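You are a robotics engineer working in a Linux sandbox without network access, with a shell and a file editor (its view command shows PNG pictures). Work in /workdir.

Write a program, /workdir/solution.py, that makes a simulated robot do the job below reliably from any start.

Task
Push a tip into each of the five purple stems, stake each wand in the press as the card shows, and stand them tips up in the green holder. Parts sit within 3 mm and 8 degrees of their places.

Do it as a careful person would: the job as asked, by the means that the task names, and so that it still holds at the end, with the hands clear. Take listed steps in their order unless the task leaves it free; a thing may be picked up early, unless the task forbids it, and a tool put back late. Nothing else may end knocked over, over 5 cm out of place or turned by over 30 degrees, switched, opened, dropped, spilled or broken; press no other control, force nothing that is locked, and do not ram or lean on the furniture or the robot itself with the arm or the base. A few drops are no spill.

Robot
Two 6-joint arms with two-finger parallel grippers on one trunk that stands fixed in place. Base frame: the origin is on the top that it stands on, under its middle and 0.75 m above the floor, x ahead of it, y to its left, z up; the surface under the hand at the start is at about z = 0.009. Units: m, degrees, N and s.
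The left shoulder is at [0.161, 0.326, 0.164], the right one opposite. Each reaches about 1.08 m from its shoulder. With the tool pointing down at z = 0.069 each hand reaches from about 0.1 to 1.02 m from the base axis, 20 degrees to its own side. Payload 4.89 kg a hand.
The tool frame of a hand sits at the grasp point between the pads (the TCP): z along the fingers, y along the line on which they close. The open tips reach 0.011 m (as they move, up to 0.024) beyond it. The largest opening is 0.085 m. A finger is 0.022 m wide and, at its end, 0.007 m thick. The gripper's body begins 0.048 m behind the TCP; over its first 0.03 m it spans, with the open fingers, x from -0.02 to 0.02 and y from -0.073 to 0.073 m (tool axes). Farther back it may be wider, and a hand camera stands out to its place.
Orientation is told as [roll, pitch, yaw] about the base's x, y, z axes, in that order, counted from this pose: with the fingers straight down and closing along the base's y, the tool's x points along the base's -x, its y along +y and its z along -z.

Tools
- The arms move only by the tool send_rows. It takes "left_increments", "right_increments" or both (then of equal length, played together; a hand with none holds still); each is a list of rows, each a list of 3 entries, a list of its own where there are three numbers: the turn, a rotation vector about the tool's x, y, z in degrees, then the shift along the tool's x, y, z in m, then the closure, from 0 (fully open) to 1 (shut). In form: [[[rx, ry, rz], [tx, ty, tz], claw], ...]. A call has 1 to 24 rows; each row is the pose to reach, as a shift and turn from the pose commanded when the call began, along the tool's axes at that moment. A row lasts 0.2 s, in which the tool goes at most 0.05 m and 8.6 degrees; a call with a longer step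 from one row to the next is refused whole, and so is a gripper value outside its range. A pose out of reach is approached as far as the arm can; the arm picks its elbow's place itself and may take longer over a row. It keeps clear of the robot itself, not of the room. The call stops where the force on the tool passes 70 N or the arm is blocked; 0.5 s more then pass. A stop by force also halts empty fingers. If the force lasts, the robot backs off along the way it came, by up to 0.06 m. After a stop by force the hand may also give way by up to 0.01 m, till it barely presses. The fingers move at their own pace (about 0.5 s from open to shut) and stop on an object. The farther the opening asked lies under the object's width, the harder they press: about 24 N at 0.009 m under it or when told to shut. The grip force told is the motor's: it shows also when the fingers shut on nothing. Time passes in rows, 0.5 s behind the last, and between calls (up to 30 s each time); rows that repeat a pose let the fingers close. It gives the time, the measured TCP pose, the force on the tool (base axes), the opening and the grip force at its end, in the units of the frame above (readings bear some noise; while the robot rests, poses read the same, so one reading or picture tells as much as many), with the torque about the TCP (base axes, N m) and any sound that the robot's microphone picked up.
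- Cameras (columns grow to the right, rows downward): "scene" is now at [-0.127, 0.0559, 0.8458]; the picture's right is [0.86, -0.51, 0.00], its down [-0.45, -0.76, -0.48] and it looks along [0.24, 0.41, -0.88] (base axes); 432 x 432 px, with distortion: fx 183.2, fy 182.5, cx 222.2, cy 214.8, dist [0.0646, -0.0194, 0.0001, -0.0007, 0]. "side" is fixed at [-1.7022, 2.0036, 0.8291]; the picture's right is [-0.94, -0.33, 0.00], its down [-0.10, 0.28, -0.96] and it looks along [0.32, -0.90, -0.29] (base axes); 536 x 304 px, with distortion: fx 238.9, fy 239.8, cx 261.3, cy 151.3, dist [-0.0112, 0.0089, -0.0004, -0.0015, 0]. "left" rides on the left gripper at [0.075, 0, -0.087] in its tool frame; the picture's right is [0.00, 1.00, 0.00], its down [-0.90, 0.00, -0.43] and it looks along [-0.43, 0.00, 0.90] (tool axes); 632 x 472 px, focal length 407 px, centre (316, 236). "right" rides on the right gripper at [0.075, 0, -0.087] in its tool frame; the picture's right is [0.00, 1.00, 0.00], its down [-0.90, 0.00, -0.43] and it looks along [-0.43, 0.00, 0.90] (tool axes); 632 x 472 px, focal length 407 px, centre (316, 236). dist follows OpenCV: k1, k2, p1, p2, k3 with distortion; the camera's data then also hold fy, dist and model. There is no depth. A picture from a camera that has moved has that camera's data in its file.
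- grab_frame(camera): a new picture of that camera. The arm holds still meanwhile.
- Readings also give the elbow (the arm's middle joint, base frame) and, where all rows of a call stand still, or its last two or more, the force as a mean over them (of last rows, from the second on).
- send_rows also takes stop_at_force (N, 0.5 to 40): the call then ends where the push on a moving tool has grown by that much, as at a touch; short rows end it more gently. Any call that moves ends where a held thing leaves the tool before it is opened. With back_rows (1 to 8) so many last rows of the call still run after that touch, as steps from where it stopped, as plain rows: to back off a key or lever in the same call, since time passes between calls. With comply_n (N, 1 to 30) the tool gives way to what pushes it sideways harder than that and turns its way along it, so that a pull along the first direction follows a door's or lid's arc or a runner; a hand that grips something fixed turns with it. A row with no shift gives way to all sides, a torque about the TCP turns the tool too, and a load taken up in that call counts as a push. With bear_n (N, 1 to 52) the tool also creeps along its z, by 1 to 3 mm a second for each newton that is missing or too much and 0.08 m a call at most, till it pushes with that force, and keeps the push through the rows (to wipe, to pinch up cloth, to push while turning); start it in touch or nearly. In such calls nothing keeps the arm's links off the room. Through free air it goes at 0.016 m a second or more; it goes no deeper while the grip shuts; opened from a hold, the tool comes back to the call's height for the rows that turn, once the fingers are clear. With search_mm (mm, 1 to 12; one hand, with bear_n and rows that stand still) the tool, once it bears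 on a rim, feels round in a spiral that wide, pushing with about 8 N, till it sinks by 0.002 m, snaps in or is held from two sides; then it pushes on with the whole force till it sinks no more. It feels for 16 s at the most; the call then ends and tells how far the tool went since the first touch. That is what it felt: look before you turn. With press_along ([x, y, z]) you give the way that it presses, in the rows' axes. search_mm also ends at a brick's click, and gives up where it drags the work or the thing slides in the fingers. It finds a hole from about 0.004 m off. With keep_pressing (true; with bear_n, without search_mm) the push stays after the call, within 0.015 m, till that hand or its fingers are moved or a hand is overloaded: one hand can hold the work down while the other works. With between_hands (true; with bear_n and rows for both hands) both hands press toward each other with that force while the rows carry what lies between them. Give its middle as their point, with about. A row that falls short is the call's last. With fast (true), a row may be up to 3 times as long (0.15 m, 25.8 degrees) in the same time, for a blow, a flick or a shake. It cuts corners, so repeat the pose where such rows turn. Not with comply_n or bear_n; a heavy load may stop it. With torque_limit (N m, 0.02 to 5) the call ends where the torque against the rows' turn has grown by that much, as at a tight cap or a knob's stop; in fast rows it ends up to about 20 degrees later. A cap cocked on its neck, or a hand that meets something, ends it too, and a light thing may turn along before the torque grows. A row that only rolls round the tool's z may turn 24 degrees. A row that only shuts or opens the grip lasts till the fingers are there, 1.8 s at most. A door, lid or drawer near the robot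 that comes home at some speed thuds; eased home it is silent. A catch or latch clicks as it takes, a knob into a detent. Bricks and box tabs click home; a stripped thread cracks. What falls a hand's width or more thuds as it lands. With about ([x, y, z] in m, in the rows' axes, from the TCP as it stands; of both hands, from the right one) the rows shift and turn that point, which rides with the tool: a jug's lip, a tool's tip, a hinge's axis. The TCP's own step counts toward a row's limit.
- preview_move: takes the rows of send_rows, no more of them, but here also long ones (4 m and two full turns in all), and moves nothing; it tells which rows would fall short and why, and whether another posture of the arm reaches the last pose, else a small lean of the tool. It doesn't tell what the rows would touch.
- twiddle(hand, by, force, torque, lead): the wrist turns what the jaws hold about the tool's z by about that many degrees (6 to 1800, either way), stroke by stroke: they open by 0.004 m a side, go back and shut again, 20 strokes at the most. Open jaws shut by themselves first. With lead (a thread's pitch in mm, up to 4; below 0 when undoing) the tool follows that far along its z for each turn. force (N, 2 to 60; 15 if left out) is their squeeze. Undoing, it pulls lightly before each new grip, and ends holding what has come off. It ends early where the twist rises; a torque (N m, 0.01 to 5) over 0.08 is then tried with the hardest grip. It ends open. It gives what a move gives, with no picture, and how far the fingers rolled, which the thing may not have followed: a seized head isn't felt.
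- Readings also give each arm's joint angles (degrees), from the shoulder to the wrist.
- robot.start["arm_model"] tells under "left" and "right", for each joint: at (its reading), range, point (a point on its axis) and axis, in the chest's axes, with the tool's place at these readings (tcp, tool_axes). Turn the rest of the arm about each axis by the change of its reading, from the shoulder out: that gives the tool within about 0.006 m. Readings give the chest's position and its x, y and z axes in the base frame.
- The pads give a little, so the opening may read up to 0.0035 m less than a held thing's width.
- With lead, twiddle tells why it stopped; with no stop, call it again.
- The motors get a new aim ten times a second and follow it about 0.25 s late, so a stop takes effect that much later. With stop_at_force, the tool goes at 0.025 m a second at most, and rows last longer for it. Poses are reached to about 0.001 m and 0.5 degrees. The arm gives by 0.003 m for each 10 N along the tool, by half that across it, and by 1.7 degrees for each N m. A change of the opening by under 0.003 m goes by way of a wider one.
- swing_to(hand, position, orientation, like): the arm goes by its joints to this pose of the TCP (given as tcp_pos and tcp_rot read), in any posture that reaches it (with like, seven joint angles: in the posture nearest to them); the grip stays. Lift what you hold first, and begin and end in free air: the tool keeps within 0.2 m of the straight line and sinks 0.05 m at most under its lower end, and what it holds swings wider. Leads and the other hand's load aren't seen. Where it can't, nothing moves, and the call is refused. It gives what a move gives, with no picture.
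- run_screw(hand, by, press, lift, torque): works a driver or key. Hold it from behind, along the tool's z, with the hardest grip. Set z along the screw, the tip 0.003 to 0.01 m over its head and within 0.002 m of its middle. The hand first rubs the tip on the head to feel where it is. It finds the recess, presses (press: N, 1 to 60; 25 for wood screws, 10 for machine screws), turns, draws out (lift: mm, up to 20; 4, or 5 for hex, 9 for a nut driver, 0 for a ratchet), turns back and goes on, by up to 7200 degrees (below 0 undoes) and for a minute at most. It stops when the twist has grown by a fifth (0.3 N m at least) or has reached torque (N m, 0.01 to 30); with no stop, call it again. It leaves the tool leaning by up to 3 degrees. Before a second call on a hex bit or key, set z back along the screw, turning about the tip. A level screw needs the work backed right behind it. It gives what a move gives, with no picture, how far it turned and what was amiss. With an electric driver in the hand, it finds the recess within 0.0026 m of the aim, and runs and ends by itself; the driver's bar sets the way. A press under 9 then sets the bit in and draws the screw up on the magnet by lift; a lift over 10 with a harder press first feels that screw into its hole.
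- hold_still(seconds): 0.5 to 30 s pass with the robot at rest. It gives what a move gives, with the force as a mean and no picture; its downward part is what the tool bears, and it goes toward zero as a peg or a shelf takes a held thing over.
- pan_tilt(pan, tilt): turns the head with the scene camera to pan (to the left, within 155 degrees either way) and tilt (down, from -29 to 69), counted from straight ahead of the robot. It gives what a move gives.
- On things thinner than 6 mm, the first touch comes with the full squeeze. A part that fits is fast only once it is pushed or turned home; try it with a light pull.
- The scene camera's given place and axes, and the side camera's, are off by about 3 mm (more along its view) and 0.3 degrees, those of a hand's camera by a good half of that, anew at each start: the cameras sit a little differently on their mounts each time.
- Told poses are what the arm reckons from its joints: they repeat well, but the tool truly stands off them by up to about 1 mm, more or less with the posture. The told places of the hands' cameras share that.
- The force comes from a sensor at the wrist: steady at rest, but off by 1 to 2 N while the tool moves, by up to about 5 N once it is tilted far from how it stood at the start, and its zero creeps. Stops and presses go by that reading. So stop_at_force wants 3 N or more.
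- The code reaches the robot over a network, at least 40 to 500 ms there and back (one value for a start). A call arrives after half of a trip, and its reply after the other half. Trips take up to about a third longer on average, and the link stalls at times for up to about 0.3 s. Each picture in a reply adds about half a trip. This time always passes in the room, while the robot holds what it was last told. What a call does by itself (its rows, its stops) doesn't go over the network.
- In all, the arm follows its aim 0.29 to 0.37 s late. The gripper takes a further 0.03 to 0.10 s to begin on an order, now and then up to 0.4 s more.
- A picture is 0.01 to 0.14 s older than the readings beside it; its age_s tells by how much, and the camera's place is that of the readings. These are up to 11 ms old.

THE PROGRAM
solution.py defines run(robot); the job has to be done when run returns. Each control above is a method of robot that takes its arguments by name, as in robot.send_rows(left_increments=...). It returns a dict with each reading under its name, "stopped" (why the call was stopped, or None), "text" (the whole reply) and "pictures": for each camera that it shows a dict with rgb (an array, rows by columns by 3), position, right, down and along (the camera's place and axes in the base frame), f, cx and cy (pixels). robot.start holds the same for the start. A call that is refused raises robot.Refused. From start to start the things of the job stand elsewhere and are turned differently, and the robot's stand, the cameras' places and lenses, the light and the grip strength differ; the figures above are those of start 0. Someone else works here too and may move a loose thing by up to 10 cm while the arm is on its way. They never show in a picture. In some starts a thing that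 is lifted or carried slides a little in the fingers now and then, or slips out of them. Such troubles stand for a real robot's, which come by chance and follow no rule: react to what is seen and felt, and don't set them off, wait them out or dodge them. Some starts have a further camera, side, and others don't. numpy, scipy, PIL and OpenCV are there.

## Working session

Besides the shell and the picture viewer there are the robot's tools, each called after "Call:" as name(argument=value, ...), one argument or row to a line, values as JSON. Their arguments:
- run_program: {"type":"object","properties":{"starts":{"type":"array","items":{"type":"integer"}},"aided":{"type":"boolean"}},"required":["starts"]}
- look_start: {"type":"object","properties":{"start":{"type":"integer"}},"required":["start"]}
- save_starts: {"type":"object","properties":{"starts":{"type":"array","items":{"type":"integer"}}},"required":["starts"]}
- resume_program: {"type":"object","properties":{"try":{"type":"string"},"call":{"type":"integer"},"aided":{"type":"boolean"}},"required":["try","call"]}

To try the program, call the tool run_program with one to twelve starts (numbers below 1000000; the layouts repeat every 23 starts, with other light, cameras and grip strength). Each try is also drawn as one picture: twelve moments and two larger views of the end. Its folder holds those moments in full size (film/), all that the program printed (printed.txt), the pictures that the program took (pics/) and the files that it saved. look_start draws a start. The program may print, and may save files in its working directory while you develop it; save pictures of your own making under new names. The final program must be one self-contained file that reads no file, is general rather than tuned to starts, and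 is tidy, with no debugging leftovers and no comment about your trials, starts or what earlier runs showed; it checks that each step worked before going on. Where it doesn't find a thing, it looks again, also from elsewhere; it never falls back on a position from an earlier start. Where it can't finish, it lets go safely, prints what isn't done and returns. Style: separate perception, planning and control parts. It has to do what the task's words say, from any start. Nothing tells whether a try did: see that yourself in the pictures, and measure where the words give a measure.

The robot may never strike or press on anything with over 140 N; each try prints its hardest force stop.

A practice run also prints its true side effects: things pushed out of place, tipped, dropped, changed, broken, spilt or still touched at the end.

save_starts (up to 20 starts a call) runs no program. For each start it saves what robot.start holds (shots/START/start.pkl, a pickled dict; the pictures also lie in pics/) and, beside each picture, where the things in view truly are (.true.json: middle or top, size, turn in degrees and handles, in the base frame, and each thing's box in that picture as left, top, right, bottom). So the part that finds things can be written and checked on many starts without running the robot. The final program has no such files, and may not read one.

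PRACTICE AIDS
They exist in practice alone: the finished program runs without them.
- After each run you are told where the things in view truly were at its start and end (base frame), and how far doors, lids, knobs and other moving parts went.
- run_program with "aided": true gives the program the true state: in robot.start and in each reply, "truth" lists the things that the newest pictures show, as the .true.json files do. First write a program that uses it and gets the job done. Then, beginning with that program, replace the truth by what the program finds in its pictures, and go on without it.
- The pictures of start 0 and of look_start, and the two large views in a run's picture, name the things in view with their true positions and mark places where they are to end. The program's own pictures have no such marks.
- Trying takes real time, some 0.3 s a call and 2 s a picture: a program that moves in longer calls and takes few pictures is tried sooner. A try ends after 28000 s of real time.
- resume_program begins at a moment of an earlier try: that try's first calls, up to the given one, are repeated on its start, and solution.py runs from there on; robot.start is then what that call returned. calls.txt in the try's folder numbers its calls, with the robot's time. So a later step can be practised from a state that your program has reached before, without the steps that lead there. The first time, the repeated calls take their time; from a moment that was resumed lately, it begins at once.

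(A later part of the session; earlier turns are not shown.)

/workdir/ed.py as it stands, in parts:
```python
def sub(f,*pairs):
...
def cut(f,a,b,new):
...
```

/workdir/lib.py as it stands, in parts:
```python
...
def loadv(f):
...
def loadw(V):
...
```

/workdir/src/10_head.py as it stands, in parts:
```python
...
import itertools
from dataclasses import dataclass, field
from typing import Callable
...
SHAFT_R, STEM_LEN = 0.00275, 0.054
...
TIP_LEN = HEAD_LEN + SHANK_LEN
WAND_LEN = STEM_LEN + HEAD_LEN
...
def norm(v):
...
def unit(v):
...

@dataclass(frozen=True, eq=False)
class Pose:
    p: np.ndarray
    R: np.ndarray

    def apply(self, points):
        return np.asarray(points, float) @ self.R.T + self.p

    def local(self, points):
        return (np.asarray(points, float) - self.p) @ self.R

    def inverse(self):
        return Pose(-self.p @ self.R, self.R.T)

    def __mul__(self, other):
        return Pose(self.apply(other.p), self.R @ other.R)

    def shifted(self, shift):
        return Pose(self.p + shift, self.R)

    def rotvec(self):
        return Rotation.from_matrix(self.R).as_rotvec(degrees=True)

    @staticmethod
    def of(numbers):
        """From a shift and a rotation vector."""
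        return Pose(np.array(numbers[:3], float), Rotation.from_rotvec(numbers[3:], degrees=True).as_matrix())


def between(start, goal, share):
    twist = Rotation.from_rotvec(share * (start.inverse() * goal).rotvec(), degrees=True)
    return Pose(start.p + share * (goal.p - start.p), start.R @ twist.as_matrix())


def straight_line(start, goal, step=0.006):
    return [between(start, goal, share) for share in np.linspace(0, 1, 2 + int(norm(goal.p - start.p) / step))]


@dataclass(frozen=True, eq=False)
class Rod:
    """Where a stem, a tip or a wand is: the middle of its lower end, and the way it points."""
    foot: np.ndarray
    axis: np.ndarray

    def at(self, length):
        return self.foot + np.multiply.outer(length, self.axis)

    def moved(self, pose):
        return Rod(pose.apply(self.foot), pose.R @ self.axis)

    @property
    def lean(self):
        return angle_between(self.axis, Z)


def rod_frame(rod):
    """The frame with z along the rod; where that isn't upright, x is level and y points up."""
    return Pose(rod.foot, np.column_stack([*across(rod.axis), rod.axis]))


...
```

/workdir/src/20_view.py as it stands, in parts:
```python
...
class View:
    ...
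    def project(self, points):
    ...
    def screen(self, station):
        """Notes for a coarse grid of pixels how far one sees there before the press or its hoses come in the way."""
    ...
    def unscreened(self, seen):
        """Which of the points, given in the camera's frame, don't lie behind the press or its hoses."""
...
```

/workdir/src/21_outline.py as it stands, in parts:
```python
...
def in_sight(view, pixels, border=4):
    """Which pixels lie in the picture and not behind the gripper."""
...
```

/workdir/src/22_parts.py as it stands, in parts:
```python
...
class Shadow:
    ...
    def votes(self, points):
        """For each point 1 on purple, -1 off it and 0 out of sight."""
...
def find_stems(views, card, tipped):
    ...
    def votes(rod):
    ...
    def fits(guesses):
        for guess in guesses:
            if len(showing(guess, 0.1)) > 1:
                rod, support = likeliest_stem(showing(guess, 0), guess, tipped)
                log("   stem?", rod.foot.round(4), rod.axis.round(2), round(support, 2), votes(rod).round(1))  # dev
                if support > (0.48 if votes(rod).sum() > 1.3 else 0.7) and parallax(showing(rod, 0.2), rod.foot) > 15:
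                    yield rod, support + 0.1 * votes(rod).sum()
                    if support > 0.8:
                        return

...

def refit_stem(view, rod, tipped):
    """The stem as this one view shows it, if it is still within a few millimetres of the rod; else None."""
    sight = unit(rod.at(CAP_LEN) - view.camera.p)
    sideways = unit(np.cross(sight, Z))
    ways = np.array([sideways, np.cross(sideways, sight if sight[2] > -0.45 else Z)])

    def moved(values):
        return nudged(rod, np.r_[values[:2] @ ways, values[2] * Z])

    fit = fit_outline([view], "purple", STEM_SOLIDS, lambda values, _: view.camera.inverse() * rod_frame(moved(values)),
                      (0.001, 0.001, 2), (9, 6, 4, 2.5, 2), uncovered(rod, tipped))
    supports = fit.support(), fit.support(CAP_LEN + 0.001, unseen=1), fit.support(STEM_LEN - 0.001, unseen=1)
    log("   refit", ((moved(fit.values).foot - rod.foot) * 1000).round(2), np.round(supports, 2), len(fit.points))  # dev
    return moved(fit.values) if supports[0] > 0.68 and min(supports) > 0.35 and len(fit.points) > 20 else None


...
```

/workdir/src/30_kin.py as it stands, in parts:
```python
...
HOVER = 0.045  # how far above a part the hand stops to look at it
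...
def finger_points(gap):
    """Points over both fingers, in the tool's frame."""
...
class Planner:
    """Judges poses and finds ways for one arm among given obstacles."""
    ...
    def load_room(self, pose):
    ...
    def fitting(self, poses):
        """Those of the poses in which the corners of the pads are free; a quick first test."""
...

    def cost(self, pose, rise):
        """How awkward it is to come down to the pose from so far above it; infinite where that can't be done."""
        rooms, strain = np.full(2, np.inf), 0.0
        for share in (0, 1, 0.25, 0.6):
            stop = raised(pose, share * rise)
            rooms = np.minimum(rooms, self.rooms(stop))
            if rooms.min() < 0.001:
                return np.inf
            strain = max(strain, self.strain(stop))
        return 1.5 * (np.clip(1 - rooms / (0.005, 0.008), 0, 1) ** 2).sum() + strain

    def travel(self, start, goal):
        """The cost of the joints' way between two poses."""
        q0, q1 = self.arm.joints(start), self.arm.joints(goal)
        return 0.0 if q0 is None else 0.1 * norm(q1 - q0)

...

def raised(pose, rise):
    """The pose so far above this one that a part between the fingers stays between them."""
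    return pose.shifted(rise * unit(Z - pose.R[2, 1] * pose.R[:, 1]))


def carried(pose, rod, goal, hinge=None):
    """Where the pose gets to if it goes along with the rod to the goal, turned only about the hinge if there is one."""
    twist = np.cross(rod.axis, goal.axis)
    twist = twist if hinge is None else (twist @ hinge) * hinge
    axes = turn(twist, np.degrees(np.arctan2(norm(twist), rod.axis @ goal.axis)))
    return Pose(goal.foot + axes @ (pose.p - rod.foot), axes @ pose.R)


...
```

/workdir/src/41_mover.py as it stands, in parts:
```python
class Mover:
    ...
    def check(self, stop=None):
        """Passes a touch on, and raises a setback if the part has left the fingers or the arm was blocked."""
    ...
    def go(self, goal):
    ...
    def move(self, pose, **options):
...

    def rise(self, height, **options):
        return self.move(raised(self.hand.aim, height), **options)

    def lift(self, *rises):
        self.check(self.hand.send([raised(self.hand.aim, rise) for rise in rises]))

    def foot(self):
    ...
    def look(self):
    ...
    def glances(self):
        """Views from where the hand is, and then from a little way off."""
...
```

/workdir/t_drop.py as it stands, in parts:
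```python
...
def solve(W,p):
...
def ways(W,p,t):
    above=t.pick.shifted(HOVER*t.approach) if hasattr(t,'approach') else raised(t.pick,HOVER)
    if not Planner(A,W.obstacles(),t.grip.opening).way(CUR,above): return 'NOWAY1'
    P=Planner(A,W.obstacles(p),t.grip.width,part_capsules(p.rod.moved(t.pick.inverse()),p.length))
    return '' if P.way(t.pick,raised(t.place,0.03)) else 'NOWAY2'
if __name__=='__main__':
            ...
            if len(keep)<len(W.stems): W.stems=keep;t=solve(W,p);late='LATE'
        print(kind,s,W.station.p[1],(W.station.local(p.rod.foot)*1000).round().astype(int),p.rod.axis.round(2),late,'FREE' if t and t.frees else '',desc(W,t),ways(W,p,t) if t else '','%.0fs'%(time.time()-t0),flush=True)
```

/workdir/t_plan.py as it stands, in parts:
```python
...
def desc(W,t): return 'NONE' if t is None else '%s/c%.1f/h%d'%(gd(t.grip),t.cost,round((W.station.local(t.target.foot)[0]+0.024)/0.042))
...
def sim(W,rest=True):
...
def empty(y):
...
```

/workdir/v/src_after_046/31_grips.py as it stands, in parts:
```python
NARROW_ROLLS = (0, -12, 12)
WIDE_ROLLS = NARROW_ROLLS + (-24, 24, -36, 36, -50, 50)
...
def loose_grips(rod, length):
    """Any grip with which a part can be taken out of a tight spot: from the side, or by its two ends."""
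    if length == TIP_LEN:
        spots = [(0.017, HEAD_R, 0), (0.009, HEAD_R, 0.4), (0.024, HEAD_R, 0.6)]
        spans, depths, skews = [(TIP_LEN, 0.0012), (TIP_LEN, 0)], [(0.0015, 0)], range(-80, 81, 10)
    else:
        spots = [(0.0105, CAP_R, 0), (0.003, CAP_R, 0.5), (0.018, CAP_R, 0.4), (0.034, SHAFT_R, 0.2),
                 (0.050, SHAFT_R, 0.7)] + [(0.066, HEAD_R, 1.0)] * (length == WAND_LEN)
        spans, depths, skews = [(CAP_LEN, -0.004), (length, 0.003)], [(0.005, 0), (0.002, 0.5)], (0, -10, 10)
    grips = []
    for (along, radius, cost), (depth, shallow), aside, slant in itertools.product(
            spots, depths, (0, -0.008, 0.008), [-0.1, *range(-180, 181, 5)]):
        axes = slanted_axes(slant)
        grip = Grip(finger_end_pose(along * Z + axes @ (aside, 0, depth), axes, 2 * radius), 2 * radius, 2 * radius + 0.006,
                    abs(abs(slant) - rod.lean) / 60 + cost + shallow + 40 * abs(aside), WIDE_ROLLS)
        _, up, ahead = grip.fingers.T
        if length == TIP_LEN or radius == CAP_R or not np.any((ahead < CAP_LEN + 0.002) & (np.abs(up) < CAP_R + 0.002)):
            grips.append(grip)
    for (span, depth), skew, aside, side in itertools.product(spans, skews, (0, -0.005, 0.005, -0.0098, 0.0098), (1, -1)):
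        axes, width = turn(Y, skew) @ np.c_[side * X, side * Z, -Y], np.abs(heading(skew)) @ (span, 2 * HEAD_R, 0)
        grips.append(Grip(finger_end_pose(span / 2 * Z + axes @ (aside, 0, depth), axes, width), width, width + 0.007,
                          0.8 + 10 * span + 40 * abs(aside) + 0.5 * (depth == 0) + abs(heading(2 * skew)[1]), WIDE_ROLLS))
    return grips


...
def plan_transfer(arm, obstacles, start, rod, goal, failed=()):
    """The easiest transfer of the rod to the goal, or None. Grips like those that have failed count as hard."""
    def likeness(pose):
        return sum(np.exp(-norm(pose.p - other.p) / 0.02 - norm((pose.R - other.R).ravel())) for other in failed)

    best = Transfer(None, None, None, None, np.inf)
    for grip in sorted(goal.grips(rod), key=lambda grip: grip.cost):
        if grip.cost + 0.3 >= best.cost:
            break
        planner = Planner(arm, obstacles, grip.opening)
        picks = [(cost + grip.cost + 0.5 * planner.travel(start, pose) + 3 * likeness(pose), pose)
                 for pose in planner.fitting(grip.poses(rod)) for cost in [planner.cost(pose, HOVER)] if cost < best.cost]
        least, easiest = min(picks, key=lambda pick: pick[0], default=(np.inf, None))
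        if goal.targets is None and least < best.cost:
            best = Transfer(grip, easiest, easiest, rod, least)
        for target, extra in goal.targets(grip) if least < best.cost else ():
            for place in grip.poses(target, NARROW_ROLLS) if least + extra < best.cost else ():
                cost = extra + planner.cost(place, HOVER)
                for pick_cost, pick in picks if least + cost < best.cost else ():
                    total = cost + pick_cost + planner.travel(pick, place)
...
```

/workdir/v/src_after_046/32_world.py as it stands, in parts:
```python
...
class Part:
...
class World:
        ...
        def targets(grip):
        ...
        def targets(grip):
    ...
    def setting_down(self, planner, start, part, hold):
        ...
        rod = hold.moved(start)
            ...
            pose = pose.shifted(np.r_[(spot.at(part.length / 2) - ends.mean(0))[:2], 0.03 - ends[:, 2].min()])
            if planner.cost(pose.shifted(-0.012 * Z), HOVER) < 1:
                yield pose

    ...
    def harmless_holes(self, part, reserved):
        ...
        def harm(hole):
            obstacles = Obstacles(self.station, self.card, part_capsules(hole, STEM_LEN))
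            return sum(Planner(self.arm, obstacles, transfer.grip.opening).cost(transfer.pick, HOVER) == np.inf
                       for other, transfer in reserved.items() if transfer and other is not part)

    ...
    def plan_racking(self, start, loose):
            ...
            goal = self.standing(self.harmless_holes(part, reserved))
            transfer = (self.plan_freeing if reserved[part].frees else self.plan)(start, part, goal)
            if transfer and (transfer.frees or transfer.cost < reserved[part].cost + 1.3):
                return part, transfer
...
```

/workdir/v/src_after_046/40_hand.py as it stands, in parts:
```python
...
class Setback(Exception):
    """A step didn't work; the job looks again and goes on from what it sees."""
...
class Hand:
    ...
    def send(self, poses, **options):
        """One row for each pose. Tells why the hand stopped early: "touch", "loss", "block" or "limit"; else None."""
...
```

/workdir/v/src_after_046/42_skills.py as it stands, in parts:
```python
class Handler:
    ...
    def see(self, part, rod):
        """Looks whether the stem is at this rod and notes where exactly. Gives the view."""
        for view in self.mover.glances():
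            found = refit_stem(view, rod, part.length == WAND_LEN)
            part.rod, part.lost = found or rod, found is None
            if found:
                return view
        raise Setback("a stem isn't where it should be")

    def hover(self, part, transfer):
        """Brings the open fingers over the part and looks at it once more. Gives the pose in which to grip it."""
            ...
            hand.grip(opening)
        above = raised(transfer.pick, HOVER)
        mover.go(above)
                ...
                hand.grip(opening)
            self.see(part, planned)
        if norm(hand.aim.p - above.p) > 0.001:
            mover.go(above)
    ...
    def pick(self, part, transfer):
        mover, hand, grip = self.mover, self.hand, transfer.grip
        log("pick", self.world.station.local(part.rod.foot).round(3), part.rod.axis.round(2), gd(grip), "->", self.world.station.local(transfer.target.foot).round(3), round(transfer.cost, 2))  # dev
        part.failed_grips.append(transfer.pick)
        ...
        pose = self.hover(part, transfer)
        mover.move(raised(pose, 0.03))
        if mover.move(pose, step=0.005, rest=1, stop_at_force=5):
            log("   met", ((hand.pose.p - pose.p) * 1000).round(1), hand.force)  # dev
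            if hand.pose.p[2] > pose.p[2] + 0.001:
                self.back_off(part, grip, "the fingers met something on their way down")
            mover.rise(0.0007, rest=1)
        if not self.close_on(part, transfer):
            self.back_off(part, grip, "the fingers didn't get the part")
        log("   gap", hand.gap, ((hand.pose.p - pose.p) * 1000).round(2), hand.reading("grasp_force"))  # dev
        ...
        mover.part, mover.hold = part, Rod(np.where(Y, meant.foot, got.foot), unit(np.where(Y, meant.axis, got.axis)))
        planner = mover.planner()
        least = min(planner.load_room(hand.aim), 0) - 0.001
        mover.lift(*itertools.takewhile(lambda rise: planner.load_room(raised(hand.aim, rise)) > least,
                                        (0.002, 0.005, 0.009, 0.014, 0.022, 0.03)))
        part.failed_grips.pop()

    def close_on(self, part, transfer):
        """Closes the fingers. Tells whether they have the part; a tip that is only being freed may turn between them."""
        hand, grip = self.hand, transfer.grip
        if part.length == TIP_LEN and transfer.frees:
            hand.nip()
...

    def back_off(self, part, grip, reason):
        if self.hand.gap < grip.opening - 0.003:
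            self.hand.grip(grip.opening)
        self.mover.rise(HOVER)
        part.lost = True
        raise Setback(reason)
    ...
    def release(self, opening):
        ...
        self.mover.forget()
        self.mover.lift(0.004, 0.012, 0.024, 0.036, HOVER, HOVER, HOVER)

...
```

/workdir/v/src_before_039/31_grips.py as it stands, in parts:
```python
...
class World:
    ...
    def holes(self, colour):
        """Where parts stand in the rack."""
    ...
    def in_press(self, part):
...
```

```bash
cd /workdir && pkill -f t_drop.py; python3 - <<'E'
from ed import *
sub('22_parts.py','(0.48 if votes(rod).sum() > 1.3 else 0.7)','(0.66 if votes(rod).sum() > 1.3 else 0.76)')
cut('30_kin.py','    def cost(self, pose, rise)','    def travel','''    def cost(self, pose, way=Z):
        """How awkward it is to come to the pose from this direction; infinite where that can't be done."""
        rooms, strain = np.full(2, np.inf), 0.0
        for share in (0, 1, 0.25, 0.6):
            stop = raised(pose, share * HOVER, way)
            rooms = np.minimum(rooms, self.rooms(stop))
            if rooms.min() < 0.001:
                return np.inf
            strain = max(strain, self.strain(stop))
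        return 1.5 * (np.clip(1 - rooms / (0.005, 0.008), 0, 1) ** 2).sum() + strain

    def approach(self, pose, aslant):
        """The cost of coming to the pose and the direction for it: from above, or else aslant where that is allowed."""
        cost, back = self.cost(pose), -pose.R[:, 2]
        if cost < np.inf or not aslant or min(self.rooms(pose)) < 0.001:
            return cost, Z
        return min(((self.cost(pose, way) + 0.5, way) for way in (back, back + Z, back * (1, 1, 0.3))), key=lambda pair: pair[0])

''')
cut('30_kin.py','def raised','def carried','''def raised(pose, rise, way=Z):
    """The pose so far above this one, or off it in another direction, that a part between the fingers stays between them."""
    return pose.shifted(rise * unit(way - (way @ pose.R[:, 1]) * pose.R[:, 1]))


''')
sub('31_grips.py','''    @property
    def fingers(self):
        return self.tool.apply(finger_points(self.width))
''','''    @property
    def fingers(self):
        return self.tool.apply(finger_points(self.width))

    @property
    def frees(self):
        """Whether it only serves to take a part out of a tight spot."""
        return self.rolls == WIDE_ROLLS
''')
cut('31_grips.py','@dataclass(frozen=True, eq=False)\nclass Transfer',None,'''@dataclass(frozen=True, eq=False)
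class Transfer:
    """How a part is moved: the grip, the direction from which the hand comes, the tool's poses at both ends,
    and where the part is let go."""
    cost: float
    grip: Grip = None
    approach: np.ndarray = None
    pick: Pose = None
    place: Pose = None
    target: Rod = None


def plan_transfer(arm, obstacles, start, rod, goal, failed=()):
    """The easiest transfer of the rod to the goal, or None. Grips like those that have failed count as hard."""
    def likeness(pose):
        return sum(np.exp(-norm(pose.p - other.p) / 0.02 - norm((pose.R - other.R).ravel())) for other in failed)

    best = Transfer(np.inf)
    for grip in sorted(goal.grips(rod), key=lambda grip: grip.cost):
        if grip.cost + 0.3 >= best.cost:
            break
        planner = Planner(arm, obstacles, grip.opening)
        picks = [Transfer(cost + grip.cost + 0.5 * planner.travel(start, pose) + 3 * likeness(pose), grip, way, pose)
                 for pose in planner.fitting(grip.poses(rod))
                 for cost, way in [planner.approach(pose, grip.frees)] if cost < best.cost]
        easiest = min(picks + [best], key=lambda pick: pick.cost)
        if goal.targets is None:
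            best = easiest
        for target, extra in goal.targets(grip) if easiest.cost < best.cost else ():
            for place in grip.poses(target, NARROW_ROLLS) if easiest.cost + extra < best.cost else ():
                cost = extra + planner.cost(place)
                for pick in picks if easiest.cost + cost < best.cost else ():
                    total = cost + pick.cost + planner.travel(pick.pick, place)
                    if total < best.cost:
                        best = replace(pick, cost=total, place=place, target=target)
    return best if best.grip else None


''')
sub('10_head.py','dataclass, field','dataclass, field, replace')
sub('32_world.py','planner.cost(pose, HOVER)','planner.cost(pose)','planner.cost(pose.shifted(-0.012 * Z), HOVER)','planner.cost(pose.shifted(-0.012 * Z))','.cost(transfer.pick, HOVER)','.cost(transfer.pick, transfer.approach)','reserved[part].frees','reserved[part].grip.frees','transfer.frees','transfer.grip.frees')
sub('50_job.py','transfer.frees','transfer.grip.frees')
sub('41_mover.py','''    def rise(self, height, **options):
        return self.move(raised(self.hand.aim, height), **options)

    def lift(self, *rises):
        self.check(self.hand.send([raised(self.hand.aim, rise) for rise in rises]))
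''','''    def withdraw(self, rises, way=Z):
        """Takes the hand away by these distances in turn, as far as there is room for the held part."""
        planner, start = self.planner(), self.hand.aim
        least = min(planner.load_room(start), 0) - 0.001
        poses = (raised(start, rise, way) for rise in rises)
        self.check(self.hand.send(list(itertools.takewhile(lambda pose: planner.load_room(pose) > least, poses))))
''')
sub('42_skills.py','above = raised(transfer.pick, HOVER)','above = raised(transfer.pick, HOVER, transfer.approach)',
'mover.move(raised(pose, 0.03))','mover.move(raised(pose, 0.03, way))',
'mover, hand, grip = self.mover, self.hand, transfer.grip\n        log','mover, hand, grip, way = self.mover, self.hand, transfer.grip, transfer.approach\n        log',
'''            if hand.pose.p[2] > pose.p[2] + 0.001:
                self.back_off(part, grip, "the fingers met something on their way down")
            mover.rise(0.0007, rest=1)
''','''            if (hand.pose.p - pose.p) @ unit(way) > 0.001:
                self.back_off(part, transfer, "the fingers met something on their way")
            mover.move(raised(hand.aim, 0.0007, way), rest=1)
''','self.back_off(part, grip, "the fingers didn','self.back_off(part, transfer, "the fingers didn',
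'''        planner = mover.planner()
        least = min(planner.load_room(hand.aim), 0) - 0.001
        mover.lift(*itertools.takewhile(lambda rise: planner.load_room(raised(hand.aim, rise)) > least,
                                        (0.002, 0.005, 0.009, 0.014, 0.022, 0.03)))
''','''        mover.withdraw((0.002, 0.005, 0.009, 0.014, 0.022, 0.03), way)
''','transfer.frees','grip.frees',
'''    def back_off(self, part, grip, reason):
        if self.hand.gap < grip.opening - 0.003:
            self.hand.grip(grip.opening)
        self.mover.rise(HOVER)
''','''    def back_off(self, part, transfer, reason):
        if self.hand.gap < transfer.grip.opening - 0.003:
            self.hand.grip(transfer.grip.opening)
        self.mover.move(raised(self.hand.aim, HOVER, transfer.approach))
''','self.mover.lift(0.004, 0.012, 0.024, 0.036, HOVER, HOVER, HOVER)','self.mover.withdraw((0.004, 0.012, 0.024, 0.036, HOVER, HOVER, HOVER))',
'if not self.close_on(part, transfer):','if not self.close_on(part, grip):','def close_on(self, part, transfer):','def close_on(self, part, grip):','        hand, grip = self.hand, transfer.grip\n        if part.length == TIP_LEN and','        hand = self.hand\n        if part.length == TIP_LEN and')
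E
sed -i 's/t\.frees/t.grip.frees/g' t_plan.py t_drop.py; sed -i "s/above=t.pick.shifted(HOVER\*t.approach) if hasattr(t,'approach') else raised(t.pick,HOVER)/above=raised(t.pick,HOVER,t.approach)/" t_drop.py
python3 - <<'E'
s=open('/workdir/t_drop.py').read()
s=s.replace("    return '' if P.way(t.pick,raised(t.place,0.03)) else 'NOWAY2'","    least=min(P.load_room(t.pick),0)-0.001;e=[t.pick]+list(itertools.takewhile(lambda q:P.load_room(q)>least,(raised(t.pick,r,t.approach) for r in (0.002,0.005,0.009,0.014,0.022,0.03))))\n    return '' if P.way(e[-1],raised(t.place,0.03)) else 'NOWAY2'")
s=s.replace("desc(W,t),ways","desc(W,t),'SLANT' if t and t.approach is not Z else '',ways")
open('/workdir/t_drop.py','w').write(s)
E
cat > x.py <<'E'
from t_drop import *
V=loadv('runs/046_start10/v177.pkl');W=loadw(V);W.stems=[p for p in W.stems if not p.lost];p=Part(Rod(np.array([0.2881,0.7021,0.0086]),unit([0.09,-0.98,0.17])),STEM_LEN);W.stems.append(p)
t0=time.time();t=solve(W,p);print(desc(W,t),t and t.approach,t and ways(W,p,t),time.time()-t0)
E
(timeout 500 python3 x.py; timeout 400 python3 t_drop.py stem "[3,9,11]") > p1.txt 2>&1 & timeout 560 python3 t_drop.py wand "[1,4,11,24,29,30,31,39]" > p2.txt 2>&1; wait; cat p1.txt p2.txt
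```

```text
NONE None None 6.89232611656189
stem 3 0.47 [ 30 125  19] [0.54 0.84 0.  ]  FREE s-35@44-5n/c3.9/h-3 SLANT  16s
stem 9 0.42 [  1 330   9] [ 0.87 -0.49  0.  ] LATE  NONE   8s
stem 11 0.07 [146 140   9] [-0.68  0.73  0.  ]  FREE end21-5/c2.5/h-3 SLANT  8s
wand 1 0.42 [-17 -30  19] [-0.95 -0.31  0.  ]  FREE s70@65+2n/c4.7/h-3 SLANT  8s
wand 4 0.47 [  3 195   9] [ 1.  -0.1  0. ] LATE  NONE   18s
wand 11 0.07 [  19 -197    9] [ 0.95 -0.32  0.  ]   NONE   11s
wand 24 0.42 [ 3 65 19] [-0.91 -0.42  0.  ] LATE  NONE   9s
wand 29 0.52 [ -26 -205    9] [0.99 0.13 0.  ]   NONE   5s
wand 30 0.07 [-23 201   9] [ 0.67 -0.74  0.07] LATE  NONE   10s
wand 31 0.42 [  31 -172    9] [ 0.99 -0.13  0.  ] LATE  NONE   12s
wand 39 0.52 [ 33 192   9] [-0.54 -0.84  0.1 ] LATE  NONE   13s
```

```bash
cd /workdir && python3 - <<'E'
from ed import *
sub('31_grips.py','[(0.005, 0), (0.002, 0.5)], (0, -10, 10)','[(0.005, 0), (0.0025, 1.0)], (0, -10, 10)')
sub('42_skills.py','''        if mover.move(pose, step=0.005, rest=1, stop_at_force=5):
''','''        if mover.move(pose, step=0.005, rest=1, stop_at_force=5) or self.feel_ground(part):
''','''    def close_on(self, part, grip):''','''    def feel_ground(self, part):
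        """Lowers the fingers on to what a fallen tip lies on, as it is too thin to be gripped by sight alone."""
        return part.length == TIP_LEN and abs(part.rod.axis[2]) < 0.3 and self.mover.move(
            self.hand.aim.shifted(-0.0035 * Z), step=0.0005, stop_at_force=3)

    def close_on(self, part, grip):''',
'''        for view in self.mover.glances():
            found = refit_stem(view, rod, part.length == WAND_LEN)
            part.rod, part.lost = found or rod, found is None
            if found:
                return view
        raise Setback("a stem isn't where it should be")
''','''        for view in self.mover.glances():
            view = view if self.world.in_press(rod) else view.screen(self.world.station)
            found = refit_stem(view, rod, part.length == WAND_LEN)
            part.rod, part.lost = found or rod, found is None
            if found:
                return
        raise Setback("a stem isn't where it should be")
''','notes where exactly. Gives the view."""','notes where exactly."""',
'''            self.see(part, planned)
''','''            if not transfer.grip.frees or shows(mover.look().screen(self.world.station), planned):
                self.see(part, planned)
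''')
sub('22_parts.py','''def refit_stem(''','''def shows(view, rod):
    """Whether a stem at this rod would be in plain sight."""
    points = rod.at(np.linspace(0, STEM_LEN, 20))
    return np.mean(in_sight(view, view.project(points)) & view.unscreened(view.camera.local(points))) > 0.7


def refit_stem(''')
E
cat > x.py <<'E'
from t_plan import *
for y in eval(sys.argv[1]):
    W=empty(y);W.stems=[Part(h,STEM_LEN) for h in W.holes('yellow')];print(y,sim(W),flush=True)
E
python3 x.py "(0.07,0.37,0.52)" > p1.txt 2>&1 & python3 x.py "(0.42,0.47)" > p2.txt 2>&1; wait; cat p1.txt p2.txt; python3 build.py dev.py
```

```text
0.07 0s 
  tips s-20@15+1/c1.0/h0 s-10@14+0/c0.7/h1 s-10@14+0/c0.3/h2 s0@13+0/c0.1/h3 s0@13+0/c0.1/h4 3s
  wands s70@21+7C/c1.2/h-1 s60@20+4C/c1.0/h0 | s70@21+7C/c1.2/h-1 s60@20+4C/c1.0/h1 | s70@21+7C/c1.2/h-1 s55@15+1C/c1.6/h2 | s70@21+7C/c1.2/h-1 s50@14+0C/c1.6/h3 | MOVE s-15@36+1/c0.7/h4 s70@21+7C/c1.2/h-1 s50@14+0C/c1.7/h4 | 14s
0.37 0s 
  tips s0@13+0/c0.1/h0 s0@13+0/c0.1/h1 s0@13+0/c0.1/h2 s0@13+0/c0.1/h3 s0@13+0/c0.1/h4 3s
  wands s70@21+7C/c1.2/h-1 s60@20+4C/c1.0/h0 | s70@21+7C/c1.2/h-1 s60@20+4C/c1.0/h1 | s70@21+7C/c1.2/h-1 s60@20+4C/c1.0/h2 | s70@21+7C/c1.2/h-1 s55@15+1C/c1.7/h3 | s70@21+7C/c1.2/h-1 s50@14+0C/c2.0/h4 | 6s
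0.52 0s 
  tips s0@13+0/c0.1/h0 s0@13+0/c0.1/h1 s0@13+0/c0.0/h2 s0@13+0/c0.0/h3 s0@13+0/c0.0/h4 2s
  wands s70@21+7C/c1.2/h-1 s60@20+4C/c0.9/h0 | s70@21+7C/c1.2/h-1 s60@20+4C/c0.9/h1 | s70@21+7C/c1.2/h-1 s60@20+4C/c0.9/h2 | s70@21+7C/c1.1/h-1 s55@15+1C/c1.5/h3 | s70@21+7C/c1.2/h-1 s45@14-1C/c1.7/h4 | 6s
0.42 0s 
  tips s0@13+0/c0.1/h0 s0@13+0/c0.1/h1 s0@13+0/c0.1/h2 s0@13+0/c0.1/h3 s0@13+0/c0.0/h4 3s
  wands s70@21+7C/c1.2/h-1 s60@20+4C/c1.0/h0 | s70@21+7C/c1.2/h-1 s60@20+4C/c1.0/h1 | s70@21+7C/c1.2/h-1 s60@20+4C/c1.0/h2 | s70@21+7C/c1.2/h-1 s55@15+1C/c1.5/h3 | s70@21+7C/c1.2/h-1 s45@14-1C/c1.7/h4 | 11s
0.47 0s 
  tips s0@13+0/c0.1/h0 s0@13+0/c0.1/h1 s0@13+0/c0.1/h2 s0@13+0/c0.0/h3 s0@13+0/c0.0/h4 3s
  wands s70@21+7C/c1.2/h-1 s60@20+4C/c0.9/h0 | s70@21+7C/c1.2/h-1 s60@20+4C/c0.9/h1 | s70@21+7C/c1.2/h-1 s60@20+4C/c0.9/h2 | s70@21+7C/c1.2/h-1 s55@15+1C/c1.5/h3 | s70@21+7C/c1.2/h-1 s45@14-1C/c1.7/h4 | 9s
2231 lines
```

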